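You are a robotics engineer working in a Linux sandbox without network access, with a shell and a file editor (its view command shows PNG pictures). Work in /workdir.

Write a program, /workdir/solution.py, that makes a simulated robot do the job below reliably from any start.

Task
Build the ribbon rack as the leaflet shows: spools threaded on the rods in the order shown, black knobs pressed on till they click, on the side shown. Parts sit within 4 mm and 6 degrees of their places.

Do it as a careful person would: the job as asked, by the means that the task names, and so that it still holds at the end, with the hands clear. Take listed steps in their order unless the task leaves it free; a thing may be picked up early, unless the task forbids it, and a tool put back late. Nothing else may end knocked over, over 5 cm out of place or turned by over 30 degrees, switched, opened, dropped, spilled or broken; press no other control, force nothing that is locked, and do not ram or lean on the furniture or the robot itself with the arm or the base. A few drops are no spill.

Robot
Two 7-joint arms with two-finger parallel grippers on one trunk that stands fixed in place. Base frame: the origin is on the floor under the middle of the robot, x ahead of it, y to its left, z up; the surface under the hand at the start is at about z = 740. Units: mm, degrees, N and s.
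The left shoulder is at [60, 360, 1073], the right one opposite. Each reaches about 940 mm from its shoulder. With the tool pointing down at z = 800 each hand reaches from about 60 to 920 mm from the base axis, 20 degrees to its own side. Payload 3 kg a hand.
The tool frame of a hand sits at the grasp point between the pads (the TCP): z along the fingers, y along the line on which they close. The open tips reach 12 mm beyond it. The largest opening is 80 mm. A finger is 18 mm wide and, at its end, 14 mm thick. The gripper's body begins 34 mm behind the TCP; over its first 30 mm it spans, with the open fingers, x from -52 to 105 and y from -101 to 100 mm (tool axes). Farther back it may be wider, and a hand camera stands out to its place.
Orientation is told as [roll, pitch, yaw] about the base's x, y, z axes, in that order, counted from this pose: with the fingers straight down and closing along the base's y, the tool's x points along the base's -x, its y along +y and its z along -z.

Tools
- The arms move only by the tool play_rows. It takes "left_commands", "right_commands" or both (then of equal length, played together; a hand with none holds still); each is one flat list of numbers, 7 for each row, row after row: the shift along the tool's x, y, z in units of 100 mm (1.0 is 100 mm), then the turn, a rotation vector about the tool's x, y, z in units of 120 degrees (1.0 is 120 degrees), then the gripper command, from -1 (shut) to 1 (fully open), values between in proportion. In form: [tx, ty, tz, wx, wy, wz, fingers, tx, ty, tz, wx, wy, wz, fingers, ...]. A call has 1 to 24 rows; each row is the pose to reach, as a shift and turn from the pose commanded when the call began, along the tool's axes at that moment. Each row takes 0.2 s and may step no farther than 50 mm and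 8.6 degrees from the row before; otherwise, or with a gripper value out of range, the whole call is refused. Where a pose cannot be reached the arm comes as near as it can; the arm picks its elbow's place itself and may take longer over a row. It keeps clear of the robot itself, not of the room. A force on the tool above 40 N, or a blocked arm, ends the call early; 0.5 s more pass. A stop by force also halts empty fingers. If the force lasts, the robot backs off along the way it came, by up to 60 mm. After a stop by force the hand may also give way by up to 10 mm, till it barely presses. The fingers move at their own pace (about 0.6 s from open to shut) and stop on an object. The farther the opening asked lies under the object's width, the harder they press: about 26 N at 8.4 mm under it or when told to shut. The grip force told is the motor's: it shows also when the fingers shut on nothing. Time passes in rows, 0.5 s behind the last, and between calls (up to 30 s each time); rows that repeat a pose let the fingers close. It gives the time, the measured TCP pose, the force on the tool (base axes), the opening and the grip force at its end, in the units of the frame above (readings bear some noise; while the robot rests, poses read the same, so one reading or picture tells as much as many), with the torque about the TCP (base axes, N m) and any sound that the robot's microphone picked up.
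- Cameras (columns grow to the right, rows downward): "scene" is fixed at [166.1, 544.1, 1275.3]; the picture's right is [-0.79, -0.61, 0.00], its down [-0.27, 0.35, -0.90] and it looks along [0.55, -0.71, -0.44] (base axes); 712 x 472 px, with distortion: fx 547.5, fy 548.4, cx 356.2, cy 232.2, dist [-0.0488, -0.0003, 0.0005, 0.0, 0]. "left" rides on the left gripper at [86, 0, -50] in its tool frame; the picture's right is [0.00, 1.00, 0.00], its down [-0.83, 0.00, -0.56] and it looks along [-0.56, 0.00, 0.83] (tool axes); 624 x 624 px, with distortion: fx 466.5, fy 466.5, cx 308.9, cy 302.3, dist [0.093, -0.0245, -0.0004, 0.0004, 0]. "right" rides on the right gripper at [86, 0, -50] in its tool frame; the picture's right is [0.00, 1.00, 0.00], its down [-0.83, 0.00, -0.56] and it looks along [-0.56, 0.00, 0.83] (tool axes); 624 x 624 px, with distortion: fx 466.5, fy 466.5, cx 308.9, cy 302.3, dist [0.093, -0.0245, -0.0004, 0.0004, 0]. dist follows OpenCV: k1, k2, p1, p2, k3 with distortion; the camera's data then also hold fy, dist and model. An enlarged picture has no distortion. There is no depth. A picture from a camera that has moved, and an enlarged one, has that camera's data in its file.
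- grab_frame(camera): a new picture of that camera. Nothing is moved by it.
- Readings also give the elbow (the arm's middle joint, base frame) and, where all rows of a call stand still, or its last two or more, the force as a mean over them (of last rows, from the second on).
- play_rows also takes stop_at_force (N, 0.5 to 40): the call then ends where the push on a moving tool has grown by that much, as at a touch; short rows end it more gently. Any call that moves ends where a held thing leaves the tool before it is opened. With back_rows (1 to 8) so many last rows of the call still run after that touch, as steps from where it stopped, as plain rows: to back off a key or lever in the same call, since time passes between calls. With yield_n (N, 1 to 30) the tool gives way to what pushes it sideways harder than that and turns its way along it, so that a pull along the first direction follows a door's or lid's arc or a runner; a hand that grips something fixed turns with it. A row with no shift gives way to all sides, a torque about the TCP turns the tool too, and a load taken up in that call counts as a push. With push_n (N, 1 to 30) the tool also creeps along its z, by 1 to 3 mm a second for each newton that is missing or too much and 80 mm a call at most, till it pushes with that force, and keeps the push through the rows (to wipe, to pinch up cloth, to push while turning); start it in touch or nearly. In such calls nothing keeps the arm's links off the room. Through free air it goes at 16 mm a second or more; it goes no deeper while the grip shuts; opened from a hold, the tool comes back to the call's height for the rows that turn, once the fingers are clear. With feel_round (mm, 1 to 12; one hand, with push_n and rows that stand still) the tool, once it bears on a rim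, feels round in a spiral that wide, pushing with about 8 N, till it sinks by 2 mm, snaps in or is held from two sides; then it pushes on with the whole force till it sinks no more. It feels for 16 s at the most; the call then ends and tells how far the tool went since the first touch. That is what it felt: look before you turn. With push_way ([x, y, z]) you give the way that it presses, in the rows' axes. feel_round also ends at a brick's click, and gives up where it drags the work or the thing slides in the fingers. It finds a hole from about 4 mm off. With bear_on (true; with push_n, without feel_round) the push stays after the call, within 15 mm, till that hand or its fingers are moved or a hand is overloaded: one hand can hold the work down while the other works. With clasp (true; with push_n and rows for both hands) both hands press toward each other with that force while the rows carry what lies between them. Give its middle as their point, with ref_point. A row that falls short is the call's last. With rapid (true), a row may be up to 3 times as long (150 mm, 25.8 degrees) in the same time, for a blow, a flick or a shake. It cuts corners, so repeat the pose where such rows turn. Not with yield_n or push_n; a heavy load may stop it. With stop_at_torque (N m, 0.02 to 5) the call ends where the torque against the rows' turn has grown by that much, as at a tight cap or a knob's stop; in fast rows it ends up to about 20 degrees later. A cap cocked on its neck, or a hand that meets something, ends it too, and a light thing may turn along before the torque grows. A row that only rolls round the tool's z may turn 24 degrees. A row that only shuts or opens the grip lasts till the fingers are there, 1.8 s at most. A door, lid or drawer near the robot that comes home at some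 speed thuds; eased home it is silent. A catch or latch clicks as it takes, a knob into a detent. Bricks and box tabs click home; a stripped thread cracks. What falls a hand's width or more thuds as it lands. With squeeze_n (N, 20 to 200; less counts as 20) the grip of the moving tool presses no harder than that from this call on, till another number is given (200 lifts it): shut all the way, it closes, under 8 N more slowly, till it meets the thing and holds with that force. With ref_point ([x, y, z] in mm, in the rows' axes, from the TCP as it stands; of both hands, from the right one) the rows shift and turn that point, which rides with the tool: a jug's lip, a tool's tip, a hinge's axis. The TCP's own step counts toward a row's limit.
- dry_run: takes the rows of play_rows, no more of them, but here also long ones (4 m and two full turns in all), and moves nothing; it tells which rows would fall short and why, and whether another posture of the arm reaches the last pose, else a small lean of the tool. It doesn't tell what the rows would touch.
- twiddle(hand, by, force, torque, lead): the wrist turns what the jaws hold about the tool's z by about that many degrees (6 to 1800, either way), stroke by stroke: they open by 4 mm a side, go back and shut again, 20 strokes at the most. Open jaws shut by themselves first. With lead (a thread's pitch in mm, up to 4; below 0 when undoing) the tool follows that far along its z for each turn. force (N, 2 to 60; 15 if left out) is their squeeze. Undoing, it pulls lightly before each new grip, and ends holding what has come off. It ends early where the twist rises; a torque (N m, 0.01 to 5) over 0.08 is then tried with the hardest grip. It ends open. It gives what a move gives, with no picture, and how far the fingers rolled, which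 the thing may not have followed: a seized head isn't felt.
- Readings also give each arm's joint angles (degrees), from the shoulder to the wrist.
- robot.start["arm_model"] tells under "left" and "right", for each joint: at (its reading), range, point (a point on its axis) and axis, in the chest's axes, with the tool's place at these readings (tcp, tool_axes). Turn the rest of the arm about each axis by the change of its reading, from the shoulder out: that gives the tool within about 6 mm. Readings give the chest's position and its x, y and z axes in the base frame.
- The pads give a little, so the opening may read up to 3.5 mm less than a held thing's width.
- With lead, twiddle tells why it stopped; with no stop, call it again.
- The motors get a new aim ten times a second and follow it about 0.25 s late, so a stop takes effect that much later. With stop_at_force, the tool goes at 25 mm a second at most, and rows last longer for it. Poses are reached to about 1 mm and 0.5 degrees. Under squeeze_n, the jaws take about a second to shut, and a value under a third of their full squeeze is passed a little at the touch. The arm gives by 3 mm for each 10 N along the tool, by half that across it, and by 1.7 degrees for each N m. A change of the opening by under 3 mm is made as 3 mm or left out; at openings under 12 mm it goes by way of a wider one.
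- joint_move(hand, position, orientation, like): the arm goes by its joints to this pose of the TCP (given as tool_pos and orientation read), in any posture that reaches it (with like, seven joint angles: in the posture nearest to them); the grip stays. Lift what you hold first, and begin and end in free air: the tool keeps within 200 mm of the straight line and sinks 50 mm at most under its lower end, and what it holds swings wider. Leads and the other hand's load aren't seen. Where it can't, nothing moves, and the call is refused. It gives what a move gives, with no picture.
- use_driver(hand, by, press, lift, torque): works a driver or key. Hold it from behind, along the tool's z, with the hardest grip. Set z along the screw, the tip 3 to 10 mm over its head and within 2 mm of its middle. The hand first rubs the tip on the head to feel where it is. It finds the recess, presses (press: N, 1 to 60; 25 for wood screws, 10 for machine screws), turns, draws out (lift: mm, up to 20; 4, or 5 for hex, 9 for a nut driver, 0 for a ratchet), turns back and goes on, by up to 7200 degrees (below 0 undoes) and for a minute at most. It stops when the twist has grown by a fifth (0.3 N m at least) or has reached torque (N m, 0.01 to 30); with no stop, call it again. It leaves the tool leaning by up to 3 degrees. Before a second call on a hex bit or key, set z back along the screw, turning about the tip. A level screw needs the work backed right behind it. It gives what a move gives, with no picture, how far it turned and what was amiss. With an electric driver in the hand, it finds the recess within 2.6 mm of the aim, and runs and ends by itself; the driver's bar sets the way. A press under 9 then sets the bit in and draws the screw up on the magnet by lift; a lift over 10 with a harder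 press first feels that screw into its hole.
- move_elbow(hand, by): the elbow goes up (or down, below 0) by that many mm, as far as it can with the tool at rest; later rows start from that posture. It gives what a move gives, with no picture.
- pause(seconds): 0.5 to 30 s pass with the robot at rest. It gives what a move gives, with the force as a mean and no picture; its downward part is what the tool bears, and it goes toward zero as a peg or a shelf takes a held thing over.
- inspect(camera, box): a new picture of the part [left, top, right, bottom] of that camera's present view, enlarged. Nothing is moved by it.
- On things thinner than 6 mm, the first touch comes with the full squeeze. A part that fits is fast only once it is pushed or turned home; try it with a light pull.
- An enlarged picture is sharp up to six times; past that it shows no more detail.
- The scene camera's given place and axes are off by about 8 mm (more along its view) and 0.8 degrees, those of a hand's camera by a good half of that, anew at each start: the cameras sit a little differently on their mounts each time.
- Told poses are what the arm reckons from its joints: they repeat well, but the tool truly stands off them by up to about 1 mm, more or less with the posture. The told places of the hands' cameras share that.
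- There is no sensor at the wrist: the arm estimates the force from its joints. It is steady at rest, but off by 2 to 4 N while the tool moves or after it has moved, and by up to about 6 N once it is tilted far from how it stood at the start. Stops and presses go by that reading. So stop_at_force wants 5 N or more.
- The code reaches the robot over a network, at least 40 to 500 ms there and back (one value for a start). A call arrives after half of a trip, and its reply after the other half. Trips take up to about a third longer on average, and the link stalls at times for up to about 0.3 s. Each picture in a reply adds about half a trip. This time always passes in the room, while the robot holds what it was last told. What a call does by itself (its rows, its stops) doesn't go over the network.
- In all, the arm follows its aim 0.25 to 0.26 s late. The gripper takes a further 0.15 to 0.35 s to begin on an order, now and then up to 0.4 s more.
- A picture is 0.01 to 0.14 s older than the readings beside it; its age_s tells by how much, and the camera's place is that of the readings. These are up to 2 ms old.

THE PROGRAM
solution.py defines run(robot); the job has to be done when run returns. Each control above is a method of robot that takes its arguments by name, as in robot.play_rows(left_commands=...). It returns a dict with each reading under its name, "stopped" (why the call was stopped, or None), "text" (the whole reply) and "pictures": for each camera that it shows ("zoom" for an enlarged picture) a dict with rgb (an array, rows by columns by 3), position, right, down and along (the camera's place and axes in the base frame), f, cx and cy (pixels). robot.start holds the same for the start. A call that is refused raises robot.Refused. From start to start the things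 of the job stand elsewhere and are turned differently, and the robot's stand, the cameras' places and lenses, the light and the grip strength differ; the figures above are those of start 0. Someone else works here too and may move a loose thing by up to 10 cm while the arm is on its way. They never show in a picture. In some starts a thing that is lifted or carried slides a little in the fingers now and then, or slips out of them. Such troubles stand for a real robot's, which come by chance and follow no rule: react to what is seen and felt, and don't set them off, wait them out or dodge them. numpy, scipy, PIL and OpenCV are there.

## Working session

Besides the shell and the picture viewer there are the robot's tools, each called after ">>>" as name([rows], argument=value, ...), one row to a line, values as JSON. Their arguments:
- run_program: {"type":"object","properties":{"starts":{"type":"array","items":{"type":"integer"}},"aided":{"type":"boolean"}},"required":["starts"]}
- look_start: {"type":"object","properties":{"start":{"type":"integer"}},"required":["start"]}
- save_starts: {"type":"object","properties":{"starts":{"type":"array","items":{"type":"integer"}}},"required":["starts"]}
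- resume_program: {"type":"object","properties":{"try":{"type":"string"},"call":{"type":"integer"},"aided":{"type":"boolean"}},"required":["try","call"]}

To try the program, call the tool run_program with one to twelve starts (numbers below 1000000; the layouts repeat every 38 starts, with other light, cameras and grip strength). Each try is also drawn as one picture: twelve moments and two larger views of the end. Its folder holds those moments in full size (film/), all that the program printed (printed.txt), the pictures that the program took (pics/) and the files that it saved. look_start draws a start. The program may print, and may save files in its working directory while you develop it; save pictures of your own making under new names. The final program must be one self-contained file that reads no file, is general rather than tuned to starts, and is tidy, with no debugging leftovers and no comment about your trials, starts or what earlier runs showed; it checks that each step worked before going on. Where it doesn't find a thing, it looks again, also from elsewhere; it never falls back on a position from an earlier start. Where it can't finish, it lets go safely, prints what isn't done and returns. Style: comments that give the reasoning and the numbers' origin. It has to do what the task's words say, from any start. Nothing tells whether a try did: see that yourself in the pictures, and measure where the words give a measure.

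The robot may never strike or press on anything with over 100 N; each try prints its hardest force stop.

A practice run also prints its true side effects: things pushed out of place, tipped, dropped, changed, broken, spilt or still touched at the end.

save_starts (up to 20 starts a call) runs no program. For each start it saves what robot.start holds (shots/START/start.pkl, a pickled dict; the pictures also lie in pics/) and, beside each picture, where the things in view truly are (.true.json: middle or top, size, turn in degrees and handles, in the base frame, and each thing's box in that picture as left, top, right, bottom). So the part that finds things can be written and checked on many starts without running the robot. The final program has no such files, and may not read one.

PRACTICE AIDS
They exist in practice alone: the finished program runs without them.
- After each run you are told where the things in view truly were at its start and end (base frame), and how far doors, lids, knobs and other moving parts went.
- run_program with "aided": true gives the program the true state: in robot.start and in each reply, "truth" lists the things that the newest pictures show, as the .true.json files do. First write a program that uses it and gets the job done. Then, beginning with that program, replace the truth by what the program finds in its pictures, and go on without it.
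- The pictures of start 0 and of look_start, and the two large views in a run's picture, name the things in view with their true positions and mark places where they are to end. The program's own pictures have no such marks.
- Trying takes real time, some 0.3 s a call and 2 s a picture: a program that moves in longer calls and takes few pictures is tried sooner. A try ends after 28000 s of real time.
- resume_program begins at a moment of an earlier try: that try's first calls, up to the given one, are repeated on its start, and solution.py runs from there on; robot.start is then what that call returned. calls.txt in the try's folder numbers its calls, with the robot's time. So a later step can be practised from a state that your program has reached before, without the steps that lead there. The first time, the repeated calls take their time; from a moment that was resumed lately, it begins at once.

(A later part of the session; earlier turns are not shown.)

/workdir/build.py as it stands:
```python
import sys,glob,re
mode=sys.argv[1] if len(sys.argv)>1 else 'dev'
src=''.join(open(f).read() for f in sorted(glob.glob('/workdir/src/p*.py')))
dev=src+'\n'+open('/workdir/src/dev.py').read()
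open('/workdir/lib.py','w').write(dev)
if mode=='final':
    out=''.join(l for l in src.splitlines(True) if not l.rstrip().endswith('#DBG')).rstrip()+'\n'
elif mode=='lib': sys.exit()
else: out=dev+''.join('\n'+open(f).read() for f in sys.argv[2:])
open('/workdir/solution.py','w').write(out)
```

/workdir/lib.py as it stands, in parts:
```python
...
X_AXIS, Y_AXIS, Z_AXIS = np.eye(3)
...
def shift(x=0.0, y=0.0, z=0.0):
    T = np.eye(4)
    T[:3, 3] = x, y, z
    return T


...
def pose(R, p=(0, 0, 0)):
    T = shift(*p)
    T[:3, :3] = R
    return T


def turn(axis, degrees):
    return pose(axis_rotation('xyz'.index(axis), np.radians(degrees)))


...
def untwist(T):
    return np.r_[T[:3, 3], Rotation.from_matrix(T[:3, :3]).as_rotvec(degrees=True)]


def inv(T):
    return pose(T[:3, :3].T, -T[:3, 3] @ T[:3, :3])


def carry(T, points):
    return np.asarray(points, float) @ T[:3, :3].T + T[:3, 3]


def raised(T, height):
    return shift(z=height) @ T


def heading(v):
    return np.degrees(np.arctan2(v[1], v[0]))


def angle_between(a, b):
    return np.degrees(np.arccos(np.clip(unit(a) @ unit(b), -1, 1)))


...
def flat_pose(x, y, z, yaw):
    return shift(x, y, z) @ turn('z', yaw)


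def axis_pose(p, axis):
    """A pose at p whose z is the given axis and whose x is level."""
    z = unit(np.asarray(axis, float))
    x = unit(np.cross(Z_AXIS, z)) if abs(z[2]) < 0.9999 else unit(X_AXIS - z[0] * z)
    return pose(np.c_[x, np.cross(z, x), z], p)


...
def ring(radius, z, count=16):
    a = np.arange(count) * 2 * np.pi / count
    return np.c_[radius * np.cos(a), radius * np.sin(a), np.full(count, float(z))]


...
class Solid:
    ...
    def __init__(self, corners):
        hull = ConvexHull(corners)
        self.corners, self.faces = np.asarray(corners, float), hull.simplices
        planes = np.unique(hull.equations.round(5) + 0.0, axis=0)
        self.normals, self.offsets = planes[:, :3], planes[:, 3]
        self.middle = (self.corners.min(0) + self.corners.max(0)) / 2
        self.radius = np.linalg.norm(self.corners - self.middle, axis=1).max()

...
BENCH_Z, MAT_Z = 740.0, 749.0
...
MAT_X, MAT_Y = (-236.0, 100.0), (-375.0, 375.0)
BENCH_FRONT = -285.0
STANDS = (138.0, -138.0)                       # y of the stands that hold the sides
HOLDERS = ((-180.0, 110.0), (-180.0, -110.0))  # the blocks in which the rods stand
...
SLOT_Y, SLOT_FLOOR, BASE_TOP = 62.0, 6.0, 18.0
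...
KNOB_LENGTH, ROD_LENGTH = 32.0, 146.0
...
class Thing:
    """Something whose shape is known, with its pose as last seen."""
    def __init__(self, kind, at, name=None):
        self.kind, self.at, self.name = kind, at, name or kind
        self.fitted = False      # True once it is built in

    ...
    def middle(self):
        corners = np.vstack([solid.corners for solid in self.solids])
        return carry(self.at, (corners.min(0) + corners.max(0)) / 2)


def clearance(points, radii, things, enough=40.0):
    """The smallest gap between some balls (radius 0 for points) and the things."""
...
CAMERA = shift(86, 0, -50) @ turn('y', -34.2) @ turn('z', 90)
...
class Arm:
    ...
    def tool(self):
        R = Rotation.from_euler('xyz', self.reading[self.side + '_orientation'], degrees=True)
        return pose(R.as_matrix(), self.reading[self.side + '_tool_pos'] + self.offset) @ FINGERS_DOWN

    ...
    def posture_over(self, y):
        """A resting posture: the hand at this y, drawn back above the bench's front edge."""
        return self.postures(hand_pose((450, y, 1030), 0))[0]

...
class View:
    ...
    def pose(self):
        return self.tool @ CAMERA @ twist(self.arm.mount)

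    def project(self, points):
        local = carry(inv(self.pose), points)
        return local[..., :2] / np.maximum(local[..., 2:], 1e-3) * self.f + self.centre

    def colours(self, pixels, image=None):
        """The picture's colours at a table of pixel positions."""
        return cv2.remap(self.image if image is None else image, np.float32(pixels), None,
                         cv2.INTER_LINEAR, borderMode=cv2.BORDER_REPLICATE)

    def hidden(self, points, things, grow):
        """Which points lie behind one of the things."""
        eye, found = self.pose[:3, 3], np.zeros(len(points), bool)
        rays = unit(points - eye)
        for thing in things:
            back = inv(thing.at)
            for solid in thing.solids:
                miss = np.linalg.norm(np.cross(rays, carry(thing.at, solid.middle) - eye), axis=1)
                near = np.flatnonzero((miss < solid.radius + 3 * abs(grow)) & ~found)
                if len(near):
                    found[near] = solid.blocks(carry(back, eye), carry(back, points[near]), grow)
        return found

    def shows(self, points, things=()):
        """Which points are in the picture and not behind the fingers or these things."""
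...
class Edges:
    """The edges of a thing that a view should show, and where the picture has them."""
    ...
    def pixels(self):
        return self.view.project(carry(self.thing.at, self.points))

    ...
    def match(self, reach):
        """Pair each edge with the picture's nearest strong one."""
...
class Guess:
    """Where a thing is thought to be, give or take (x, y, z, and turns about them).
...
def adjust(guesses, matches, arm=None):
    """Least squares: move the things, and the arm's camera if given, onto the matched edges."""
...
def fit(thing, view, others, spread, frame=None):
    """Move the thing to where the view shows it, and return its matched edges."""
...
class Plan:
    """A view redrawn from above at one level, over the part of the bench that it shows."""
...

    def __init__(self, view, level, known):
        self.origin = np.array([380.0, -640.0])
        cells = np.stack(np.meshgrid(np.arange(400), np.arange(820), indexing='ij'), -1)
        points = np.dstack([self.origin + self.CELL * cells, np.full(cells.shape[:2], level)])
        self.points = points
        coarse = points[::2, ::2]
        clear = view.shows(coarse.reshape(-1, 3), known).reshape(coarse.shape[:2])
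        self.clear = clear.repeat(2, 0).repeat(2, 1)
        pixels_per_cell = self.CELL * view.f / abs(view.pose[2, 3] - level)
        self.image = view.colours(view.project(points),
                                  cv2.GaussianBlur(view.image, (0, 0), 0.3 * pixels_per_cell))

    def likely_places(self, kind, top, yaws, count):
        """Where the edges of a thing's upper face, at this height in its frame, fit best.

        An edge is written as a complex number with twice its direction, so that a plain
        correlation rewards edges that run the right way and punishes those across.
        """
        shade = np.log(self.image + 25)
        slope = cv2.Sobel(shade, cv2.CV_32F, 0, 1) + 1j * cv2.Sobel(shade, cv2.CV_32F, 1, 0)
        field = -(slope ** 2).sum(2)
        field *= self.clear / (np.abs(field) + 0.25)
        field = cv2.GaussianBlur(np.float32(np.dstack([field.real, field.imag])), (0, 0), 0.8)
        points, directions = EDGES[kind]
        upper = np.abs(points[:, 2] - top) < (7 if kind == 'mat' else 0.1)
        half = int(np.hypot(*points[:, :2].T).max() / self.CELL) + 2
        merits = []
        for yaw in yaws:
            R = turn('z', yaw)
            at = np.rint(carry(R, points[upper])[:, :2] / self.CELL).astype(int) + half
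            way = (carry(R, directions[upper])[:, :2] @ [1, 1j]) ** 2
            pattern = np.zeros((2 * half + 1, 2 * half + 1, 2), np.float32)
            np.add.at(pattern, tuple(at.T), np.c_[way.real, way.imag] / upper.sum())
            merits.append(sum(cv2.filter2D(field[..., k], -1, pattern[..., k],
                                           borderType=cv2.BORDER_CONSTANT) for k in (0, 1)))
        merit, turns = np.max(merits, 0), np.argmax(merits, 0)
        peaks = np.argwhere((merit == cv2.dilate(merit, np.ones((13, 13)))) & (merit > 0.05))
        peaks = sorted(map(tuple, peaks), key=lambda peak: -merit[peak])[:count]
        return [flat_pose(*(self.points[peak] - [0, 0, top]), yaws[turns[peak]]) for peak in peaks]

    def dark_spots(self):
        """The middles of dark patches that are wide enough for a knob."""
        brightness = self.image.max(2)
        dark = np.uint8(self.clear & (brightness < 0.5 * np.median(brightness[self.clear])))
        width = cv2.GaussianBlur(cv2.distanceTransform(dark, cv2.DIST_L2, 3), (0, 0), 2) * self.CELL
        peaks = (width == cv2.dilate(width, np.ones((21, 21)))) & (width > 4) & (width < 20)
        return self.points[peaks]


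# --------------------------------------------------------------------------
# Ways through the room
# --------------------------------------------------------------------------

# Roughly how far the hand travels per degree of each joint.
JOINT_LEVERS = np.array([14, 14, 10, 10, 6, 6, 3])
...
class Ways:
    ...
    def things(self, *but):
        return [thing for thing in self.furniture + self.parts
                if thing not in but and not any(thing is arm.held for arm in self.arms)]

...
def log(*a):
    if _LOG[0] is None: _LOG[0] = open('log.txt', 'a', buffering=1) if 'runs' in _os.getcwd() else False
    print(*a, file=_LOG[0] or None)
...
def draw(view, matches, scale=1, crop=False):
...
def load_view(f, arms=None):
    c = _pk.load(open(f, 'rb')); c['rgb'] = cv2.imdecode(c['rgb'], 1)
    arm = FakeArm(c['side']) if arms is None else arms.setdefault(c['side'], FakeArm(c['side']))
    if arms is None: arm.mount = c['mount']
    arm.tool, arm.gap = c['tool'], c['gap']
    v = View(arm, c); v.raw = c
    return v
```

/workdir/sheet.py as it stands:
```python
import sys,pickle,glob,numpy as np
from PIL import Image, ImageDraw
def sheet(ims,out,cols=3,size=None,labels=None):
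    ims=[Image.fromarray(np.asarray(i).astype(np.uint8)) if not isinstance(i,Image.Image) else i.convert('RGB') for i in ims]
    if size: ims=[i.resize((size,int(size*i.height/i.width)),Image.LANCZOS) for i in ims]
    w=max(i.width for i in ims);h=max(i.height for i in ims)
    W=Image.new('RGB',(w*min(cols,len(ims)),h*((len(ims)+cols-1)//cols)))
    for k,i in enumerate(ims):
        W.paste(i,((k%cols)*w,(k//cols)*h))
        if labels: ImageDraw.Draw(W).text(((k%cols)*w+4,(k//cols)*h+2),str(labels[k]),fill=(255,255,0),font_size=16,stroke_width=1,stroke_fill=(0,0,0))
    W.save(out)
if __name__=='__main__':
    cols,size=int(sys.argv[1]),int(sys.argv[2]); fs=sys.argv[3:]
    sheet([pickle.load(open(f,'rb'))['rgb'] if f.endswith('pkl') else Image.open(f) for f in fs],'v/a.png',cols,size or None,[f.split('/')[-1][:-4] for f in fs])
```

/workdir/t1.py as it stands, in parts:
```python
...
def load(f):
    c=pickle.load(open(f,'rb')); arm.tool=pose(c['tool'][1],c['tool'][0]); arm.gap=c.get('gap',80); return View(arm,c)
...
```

```bash
cd /workdir && cat runs/008_start0/log.txt && cat > vs.py <<'E'
import sys,glob
from lib import *
from sheet import sheet
cols,size=int(sys.argv[1]),int(sys.argv[2]); fs=sys.argv[3:]
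sheet([load_view(f).raw['rgb'] for f in fs],'v/a.png',cols,size,[f[-22:-4] for f in fs])
E
python3 vs.py 5 380 runs/008_start0/v*.pkl; python3 -c "
from lib import *
v=load_view('runs/008_start0/v002.pkl'); print(v.raw['reading'].keys()); print(v.raw['reading']['text'][:600]); print(v.tool[:3,3],v.raw.keys())"
```

```text
[array([  8., -24.,   1., 150.,   0.,  54.,   8.]), array([  8., -24.,   1., 150.,   0.,  54.,   8.])]
  swing right [ 450.  -300.2 1029.9] err [-0.  -0.2  0.1  0.  -0.1  0.1] gap 79.9 [  8 -24   1 150   0  54   8] dq 0.4 t 1.7 
  swing left [ 570.8  -40.4 1064. ] err [-0.1 -0.4  0.7 -0.  -0.   0.1] gap 79.9 [33 26  3 82  7 84 34] dq 2.2 t 4.4 
  view v001 call 4
  swing right [ 450.  -564.4 1029.8] err [-0.  -0.   0.2  0.  -0.   0.1] gap 79.9 [-26 -16  -1 142   0  53 -27] dq 0.9 t 8.6 
no way -70 270 400 0 15
  swing left [676.1 189.5 978.8] err [ 0.4 -0.1 -0.1 -0.2  0.   0. ] gap 79.9 [ 15  23   1 101  -3  60 -32] dq 0.7 t 11.2 
  view v002 call 7
  swing left [688.7  53.8 978.7] err [-0.1 -0.4 -0.1 -0.2 -0.3 -0. ] gap 79.9 [27 32 -3 87  6 62 82] dq 0.7 t 15.5 
  view v003 call 9
no way -100 280 280 0 34
  swing left [ 590.2  175.6 1038.7] err [ 0.5 -0.   0.  -0.  -0.2 -0.1] gap 79.9 [ 20   4  -2 118   3  58  47] dq 1.5 t 18.2 
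  swing left [ 449.5  276.2 1029.9] err [ 0.5  0.6  0.1 -0.1 -0.1 -0. ] gap 79.9 [ 10 -23   2 149   1  54  12] dq 0.3 t 20.3 
  swing right [ 587.8 -339.9 1056.8] err [ 0.4 -0.9  0.2  0.  -0.1  0.1] gap 79.9 [-12   1  14 118   2  67   1] dq 10.5 t 22.9 
  swing right [ 571.   -40.5 1064.4] err [-0.2 -0.5  0.3  0.3 -0.2  0.2] gap 79.9 [23 17  8 94  5 80 30] dq 0.3 t 25.0 
  view v004 call 14
no way -70 270 400 0 15
  swing right [ 675.9 -477.8  978.3] err [-0.1 -0.1  0.3 -0.  -0.1  0.1] gap 79.9 [ -8  20  -2 105  -3  57 -58] dq 2.1 t 29.4 
  view v005 call 16
  swing right [ 688.  -342.4  978.7] err [-0.1  0.4 -0.1 -0.1 -0.2 -0. ] gap 79.9 [  3  20  -2 105   5  57  58] dq 1.1 t 33.8 
  view v006 call 18
no way -100 280 280 0 34
dict_keys(['stopped', 'text', '1.03 times; it has an f, cx and cy of its own'])
1.03 times; it has an f, cx and cy of its own
[676.1 189.5 978.8] dict_keys(['position', 'right', 'down', 'along', 'f', 'cx', 'cy', 'age_s', 'rgb', 'tool', 'gap', 'side', 'mount', 'truth', 'call', 'reading', 'held'])
```

View /workdir/v/a.png

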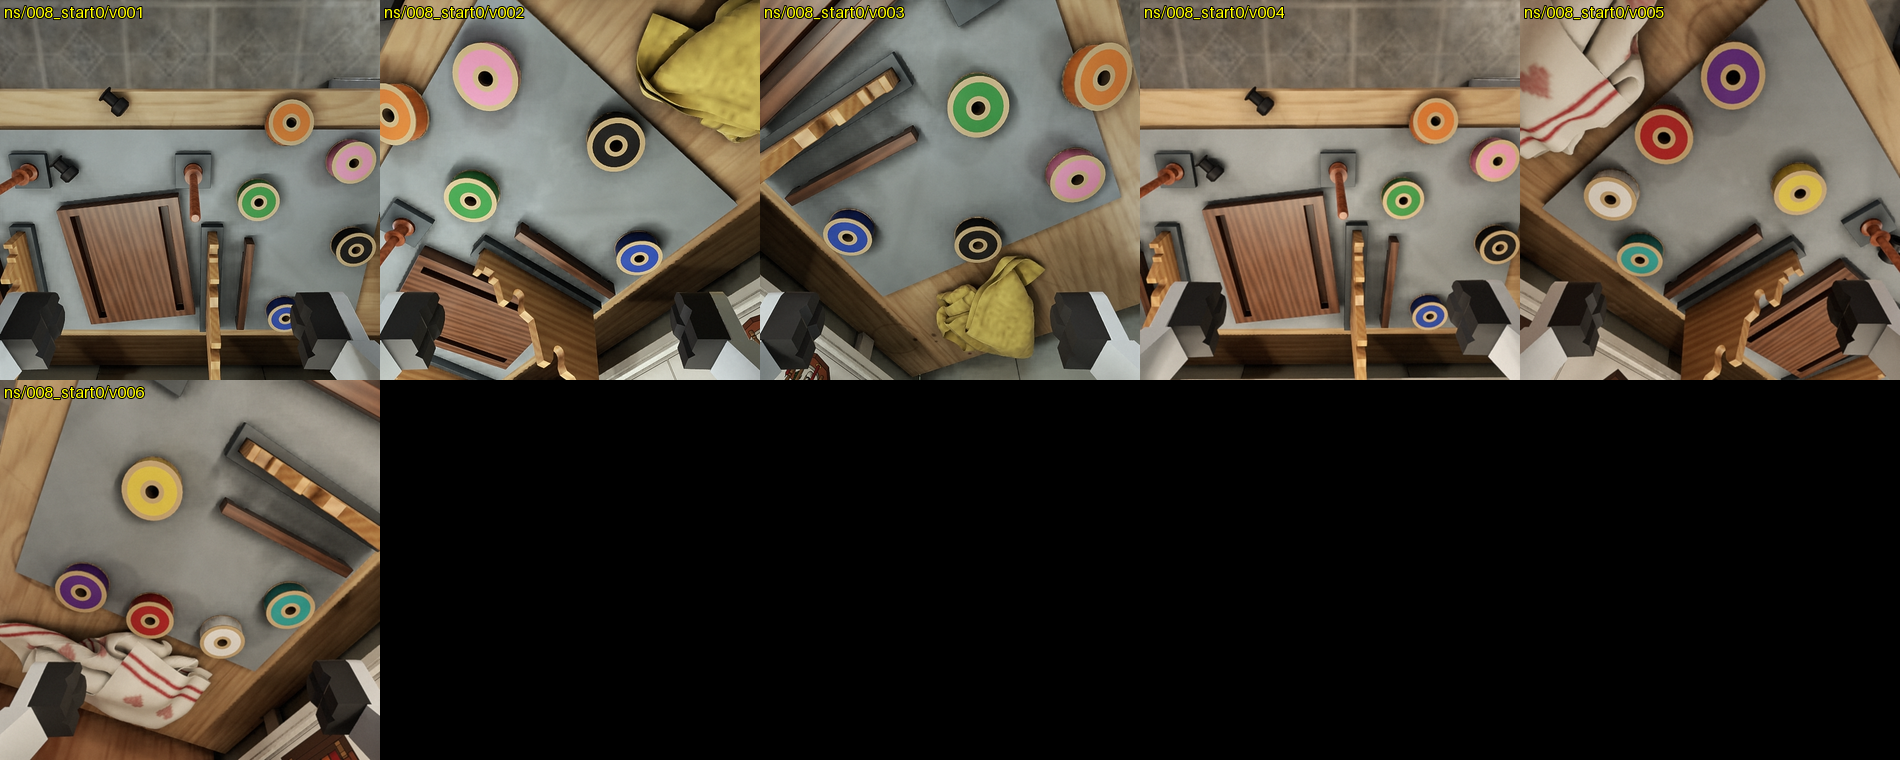

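```bash
cd /workdir && python3 - <<'E'
s=open('/workdir/src/p4_vision.py').read()
a=s.index("    def __init__(self, view, level, known):"); b=s.index("    def likely_places")
s=s[:a]+'''    def __init__(self, view, level, known=()):
        eye = view.pose[:3, 3]
        coarse = np.stack(np.meshgrid(np.arange(400, 940, 3.0), np.arange(-640, 560, 3.0), [level],
                                      indexing='ij'), -1)[:, :, 0]
        # What is known already is left out, down to the mat.
        deep = eye + (coarse - eye) * (eye[2] - MAT_Z) / (eye[2] - level)
        clear = view.shows(deep.reshape(-1, 3), known).reshape(coarse.shape[:2])
        left, top, width, height = cv2.boundingRect(cv2.dilate(np.uint8(clear), np.ones((21, 21))))
        part = slice(top, top + max(height, 1)), slice(left, left + max(width, 1))
        self.clear = clear[part].repeat(2, 0).repeat(2, 1)
        cells = np.dstack([*np.indices(self.clear.shape), np.zeros(self.clear.shape)])
        self.points = coarse[top, left] + self.CELL * cells
        pixels_per_cell = self.CELL * view.f / abs(eye[2] - level)
        self.image = view.colours(view.project(self.points),
                                  cv2.GaussianBlur(view.image, (0, 0), 0.3 * pixels_per_cell))

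'''+s[b:]
a=s.index("    def dark_spots")
s=s[:a]+'''    def dark_spots(self):
        """The middles of dark patches that are wide enough for a knob, the widest first."""
        brightness = self.image.max(2)
        dark = np.uint8(self.clear & (brightness < 0.55 * np.median(brightness)))
        width = cv2.GaussianBlur(cv2.distanceTransform(dark, cv2.DIST_L2, 3), (0, 0), 2) * self.CELL
        spots = []
        while width.max() > 4:
            peak = np.unravel_index(width.argmax(), width.shape)
            spots.append(self.points[peak])
            width[np.linalg.norm(self.points - spots[-1], axis=2) < 26] = 0
        return spots


'''
s=s.replace('''    def hidden(self, points, things, grow):''','''    def colour(self, points):
        """The median colour of some points in the room."""
        return np.median(self.colours(self.project(points)[None])[0], 0)

    def hidden(self, points, things, grow):''')
open('/workdir/src/p4_vision.py','w').write(s)
E
cat > src/p6_stock.py <<'E'
# --------------------------------------------------------------------------
# Keeping track of the parts
# --------------------------------------------------------------------------

KIT = {'base': 1, 'spool': 10, 'rail': 2, 'knob': 2}       # the parts that lie about loose
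# A label's colour over that of the card around it, which takes the light and the cast out.
LABELS = {'red': (0.93, 0.25, 0.34), 'orange': (1.07, 0.70, 0.39), 'yellow': (1.09, 1.12, 0.56),
          'green': (0.36, 0.90, 0.65), 'teal': (0.35, 0.94, 1.25), 'blue': (0.29, 0.47, 1.35),
          'purple': (0.53, 0.29, 1.08), 'pink': (1.06, 0.84, 1.40), 'white': (1.05, 1.20, 1.55),
          'black': (0.22, 0.24, 0.32)}
# How far from where it was seen a part may be taken up again, as x, y, z and turns about them.
# Spools and knobs may lean over the mat's edge.
SPREADS = {'base': (4, 4, 0.7, 0.2, 0.2, 2), 'rail': (5, 5, 1, 1, 1, 2),
           'spool': (4, 4, 2, 6, 6, 0.01), 'knob': (3, 3, 3, 4, 4, 12),
           'side': (2, 2, 1, 1, 0.3, 0.5), 'rod': (2, 2, 1, 1.5, 1.5, 0.01),
           'loaded rod': (3, 3, 3, 2, 2, 2), 'mat': (3, 3, 2, 0.3, 0.3, 1)}
SURE = 0.6      # true parts get over 0.75 of their edges borne out, look-alikes under 0.5


def label_colour(view, spool):
    """The name of the colour on the face that the view shows."""
    face = 10 * np.sign(carry(inv(spool.at), view.pose[:3, 3])[2])
    points = [carry(spool.at, ring(radius, face, 48)) for radius in (17, 25.4)]
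    shown = view.shows(points[0]) & view.shows(points[1])
    if not shown.any():
        return None
    label, card = (view.colours(view.project(p[shown])[None])[0] for p in points)
    ratio = np.median((label + 5) / (card + 5), 0)
    log('    ratio', ratio)  #DBG
    return min(LABELS, key=lambda name: np.linalg.norm(np.log(ratio / LABELS[name])))


def looks_right(edges):
    """Are the edges there, and has the thing the colour of its kind?"""
    view, thing = edges.view, edges.thing
    if edges.support < SURE:
        return False
    shade = np.median(view.colours(edges.pixels[None] * 0.7 + edges.pixels.mean(0) * 0.3)[0], 0)
    if thing.kind == 'knob':
        return shade.max() < 0.6 * np.median(view.image)
    if thing.kind == 'rail':
        red, _, blue = view.colour(carry(thing.at, [(x, 0, 20) for x in range(-70, 71, 10)]))
        return red > 1.1 * blue
    return True


def lying_knob(middle, yaw):
    return axis_pose(middle, (np.cos(np.radians(yaw)), np.sin(np.radians(yaw)), 0)) @ shift(z=-14)


class Stock(Ways):
    """Finds the parts and keeps their places up to date."""

    def named(self, name):
        return [part for part in self.parts if part.name == name]

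    def of_kind(self, kind):
        return [part for part in self.parts if part.kind == kind]

    def in_the_way(self):
        """What may hide something from a camera."""
        return self.parts + [thing for thing in self.furniture if thing.kind in ('stand', 'holder')]

    def level_at(self, point):
        """The height of the mat, or of the bench beside it."""
        x, y, _ = carry(inv(self.mat.at), point)
        return MAT_Z if MAT_X[0] < x < MAT_X[1] and MAT_Y[0] < y < MAT_Y[1] else BENCH_Z

    def spot(self, view, kind):
        """Parts of this kind that the view shows and that are not known yet, as matched edges."""
        known = self.in_the_way()
        if kind == 'spool':
            guesses = [[T] for T in Plan(view, MAT_Z + 20).likely_places(kind, 10, [0], 12)]
        elif kind == 'knob':
            guesses = []
            for spot in Plan(view, MAT_Z + 10, known).dark_spots():
                x, y, _ = carry(inv(self.mat.at), spot)
                if BENCH_FRONT - 10 < x < MAT_X[1] and abs(y) < MAT_Y[1] + 30 and len(guesses) < 8:
                    p = [*spot[:2], self.level_at(spot)]
                    guesses.append([raised(lying_knob(p, yaw), 12) for yaw in range(0, 360, 30)]
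                                   + [shift(*p), raised(shift(*p), KNOB_LENGTH) @ turn('x', 180)])
        else:
            top = BASE_TOP if kind == 'base' else 20
            plan = Plan(view, MAT_Z + top, known)
            guesses = [[T] for T in plan.likely_places(kind, top, np.arange(-90, 90, 2.5), 6)]
        found = []
        for poses in guesses:
            if self.is_taken(Thing(kind, poses[0]), found):
                continue
            edges = max((fit(Thing(kind, T), view, known, SPREADS[kind]) for T in poses),
                        key=lambda edges: edges.support)
            log('   spot', kind, edges.thing.middle.round(1), 'support', round(edges.support, 2), 'share', round(edges.share, 2), looks_right(edges))  #DBG
            if edges.share > 0.6 and looks_right(edges) and not self.is_taken(edges.thing, found):
                found.append(edges)
        return found

    def is_taken(self, thing, found):
        """Would the thing lie in another, or off the bench?"""
        others = self.in_the_way() + [edges.thing for edges in found]
        x, y, _ = carry(inv(self.mat.at), thing.middle)
        return (not (BENCH_FRONT - 15 < x < 190 and abs(y) < 560)
                or clearance(thing.middle[None], 0, others) < 3)

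    def confirm(self, part, view, spread=None, frame=None):
        """Refit a part: True if it is there, False if it is gone, None if the view cannot tell."""
        before = part.at
        edges = fit(part, view, self.in_the_way(), spread or SPREADS[part.kind], frame)
        there = looks_right(edges) and (part.kind != 'spool' or label_colour(view, part) == part.name)
        log('   confirm', part.name, 'support', round(edges.support, 2), 'share', round(edges.share, 2), there, 'moved', untwist(inv(before) @ part.at).round(1), 'at', part.middle.round(1))  #DBG
        if not there or edges.share < 0.25:
            part.at = before
            return False if edges.share > 0.6 else None
        return True

    def take_stock(self, view):
        """Strike off the loose parts that are gone from their places, and add those that are new."""
        for part in list(self.parts):
            if part.kind in KIT and not part.fitted and part in self.things():
                if Edges(view, part, self.in_the_way()).share > 0.8 and not self.confirm(part, view):
                    self.parts.remove(part)
        for kind in KIT:
            if self.missing(kind):
                for edges in self.spot(view, kind)[:self.missing(kind)]:
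                    if kind == 'spool':
                        edges.thing.name = label_colour(view, edges.thing)
                        if self.named(edges.thing.name):
                            continue
                    self.parts.append(edges.thing)
                    log('   found', edges.thing.name, edges.thing.middle.round(1), round(heading(edges.thing.at[:3, 2 if kind == 'knob' else 0]), 1))  #DBG

    def missing(self, kind):
        return KIT[kind] - len(self.of_kind(kind))

    # ---- the first look round

    def find_mat(self, view):
        """Place the mat by its edges, holders and stands, and with it the room."""
        places = Plan(view, MAT_Z + 6).likely_places('mat', 6, np.arange(-5, 5.5, 1), 4)
        fits = [fit(Thing('mat', T), view, [], SPREADS['mat']) for T in places]
        best = max(fits, key=lambda edges: edges.support * min(edges.share, 0.4), default=None)
        log('   mat', [(round(e.support, 2), round(e.share, 2)) for e in fits])  #DBG
        if best is None or best.support < 0.5 or best.share < 0.25:
            return False
        M = flat_pose(*best.thing.at[:2, 3], MAT_Z, heading(best.thing.at[:3, 0]))
        self.mat = Thing('mat', M)
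        self.furniture = ([self.mat, Thing('room', M), Thing('cloths', M)]
                          + [Thing('stand', M @ shift(y=y)) for y in STANDS]
                          + [Thing('holder', M @ shift(x, y)) for x, y in HOLDERS])
        self.parts = ([Thing('side', M @ shift(y=y)) for y in STANDS]
                      + [Thing('rod', M @ shift(x, y)) for x, y in HOLDERS])
        for arm in self.arms:
            arm.parked = arm.posture_over(M[1, 3] + 420 * arm.outward)
        return True

    def calibrate(self, arm, views):
        """Find how the camera sits on the hand: each spool must lie at one place in all views."""
        spools, matches = [], []
        for view in views:
            for edges in self.spot(view, 'spool'):
                name = edges.thing.name = label_colour(view, edges.thing)
                same = [spool for spool in spools if spool.name == name
                        and np.linalg.norm(spool.middle - edges.thing.middle) < 25]
                spools += [] if same else [edges.thing]
                # Keep the matched points where they are on the spool as it was first seen.
                edges.thing = (same or [edges.thing])[0]
                matches.append(edges)
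        for _ in range(2):
            guesses = []
            for spool in spools:
                flat = angle_between(spool.at[:3, 2], Z_AXIS) < 3
                if flat:
                    spool.at = shift(*spool.middle[:2], MAT_Z + 10)
                guesses.append(Guess(spool, (9, 9, 0.5, 0.3, 0.3, 0.01) if flat else (9, 9, 5, 5, 5, 0.01)))
            adjust(guesses, matches, arm)
            log('  calibrated', arm.side, arm.mount, [round(float(np.median(np.abs(e.misses))), 2) for e in matches])  #DBG
            # A spool that was moved between two views does not fit, and is left out.
            matches = [edges for edges in matches if np.median(np.abs(edges.misses)) < 1]
        return len(matches) - len({edges.thing for edges in matches}) >= 4


E
python3 build.py lib && cat > t2.py <<'E'
import sys,glob,time,pickle
from lib import *
from sheet import sheet
class R: pass
run=sys.argv[1]
r=R(); r.start=pickle.load(open('/workdir/shots/%d/start.pkl'%(int(run.split('start')[1])%38),'rb'))
w=Stock(r); arms={}
V=[load_view(f,arms) for f in sorted(glob.glob(run+'/v*.pkl'))]
for v in V: c=v.raw; print(c['side'],(c['position']-(v.tool@CAMERA)[:3,3]).round(2), untwist(inv(v.tool@CAMERA)@pose(np.array([c['right'],c['down'],c['along']]).T))[3:].round(2))
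t=time.time()
print(w.find_mat(V[0]),w.mat.at[:3,3])
for side,a in arms.items(): print(w.calibrate(a,[v for v in V if v.arm is a]))
print(w.find_mat(V[0]),w.mat.at[:3,3],time.time()-t)
for v in V:
    print('view'); w.take_stock(v)
print(time.time()-t)
ims=[]
for v in V:
    M=[Edges(v,p,w.in_the_way()) for p in w.parts+[w.mat]]
    for e in M:
        if len(e.points): e.match(2)
    ims.append(draw(v,M))
sheet(ims,'v/a.png',3)
E
python3 t2.py runs/008_start0 > v/o.txt; grep -v "ratio\|spot spool\|confirm" v/o.txt | cut -c1-220
```

```text
left [-0.09  1.08 -0.27] [-0.13 -0.08 -0.08]
left [ 0.11  0.71 -1.06] [ 0.07  0.   -0.11]
left [-0.35  0.65 -0.53] [ 0.06 -0.04  0.01]
right [ 0.25 -0.91 -0.82] [0.07 0.12 0.05]
right [ 0.25 -0.42 -0.72] [-0.03  0.02 -0.01]
right [ 0.53 -0.03 -0.78] [-0.    0.02 -0.11]
   mat [(np.float32(0.72), np.float64(0.61)), (np.float32(0.56), np.float64(0.61)), (np.float32(0.59), np.float64(0.59)), (np.float32(0.46), np.float64(0.61))]
True [ 799.38 -144.66  749.  ]
  calibrated left [ 4.26 -6.15 -2.18 -0.24 -0.    0.21] [0.12, 0.14, 0.17, 0.22, 0.26, 0.47, 0.13, 0.19, 0.33, 0.34, 0.16, 0.25, 0.2, 0.23, 0.24]
  calibrated left [ 4.27 -6.16 -2.18 -0.24 -0.    0.21] [0.12, 0.14, 0.17, 0.22, 0.26, 0.47, 0.13, 0.19, 0.33, 0.33, 0.16, 0.25, 0.2, 0.23, 0.24]
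True
  calibrated right [-2.7  -1.54 -4.35  0.13  0.22  0.26] [0.14, 0.28, 0.17, 0.23, 0.17, 0.08, 0.21, 0.08, 0.24, 0.18, 0.14, 0.17, 0.11, 0.25, 0.16]
  calibrated right [-2.81 -1.53 -4.35  0.13  0.24  0.23] [0.14, 0.28, 0.18, 0.23, 0.17, 0.08, 0.21, 0.08, 0.24, 0.18, 0.14, 0.17, 0.11, 0.25, 0.16]
True
   mat [(np.float32(0.71), np.float64(0.63)), (np.float32(0.56), np.float64(0.64)), (np.float32(0.55), np.float64(0.64)), (np.float32(0.51), np.float64(0.58))]
True [ 793.86 -140.32  749.  ] 2.633481502532959
view
   spot base [ 757.5 -122.6  757.5] support 0.88 share 1.0 True
   found base [ 757.5 -122.6  757.5] 6.7
   found black [730.4 205.2 758.5] -0.0
   found green [654.8  59.2 757.9] -0.0
   found orange [549.6  91.1 757.1] 0.0
   found pink [599.7 177.3 758.9] 0.0
   spot rail [799.3  49.4 758.9] support 0.97 share 1.0 True
   spot rail [ 882.9 -136.   759. ] support 0.68 share 0.83 True
   spot rail [884.1  59.8 759. ] support 0.66 share 0.65 True
   found rail [799.3  49.4 758.9] -2.2
   found rail [ 882.9 -136.   759. ] -90.3
   spot knob [ 608.1 -200.4  761. ] support 0.8 share 1.0 True
   spot knob [847.6  25.2 770.4] support 0.44 share 0.89 False
   spot knob [ 523.5 -128.4  752. ] support 0.93 share 1.0 True
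   spot knob [837.9 111.1 767.2] support 0.51 share 0.6 False
   spot knob [796.1  28.8 758.7] support 0.43 share 0.76 False
   found knob [ 608.1 -200.4  761. ] -138.2
   found knob [ 523.5 -128.4  752. ] -132.6
view
   found blue [856.3 116.8 759.3] 0.0
view
view
view
   found red [ 721.3 -493.1  758.2] -0.0
   found teal [ 856.4 -398.1  758.7] -0.0
   found purple [ 636.  -493.7  758.1] -0.0
   found white [ 815.4 -480.2  758.6] -0.0
   found yellow [ 654.  -353.2  758.8] -0.0
view
6.996551036834717
```

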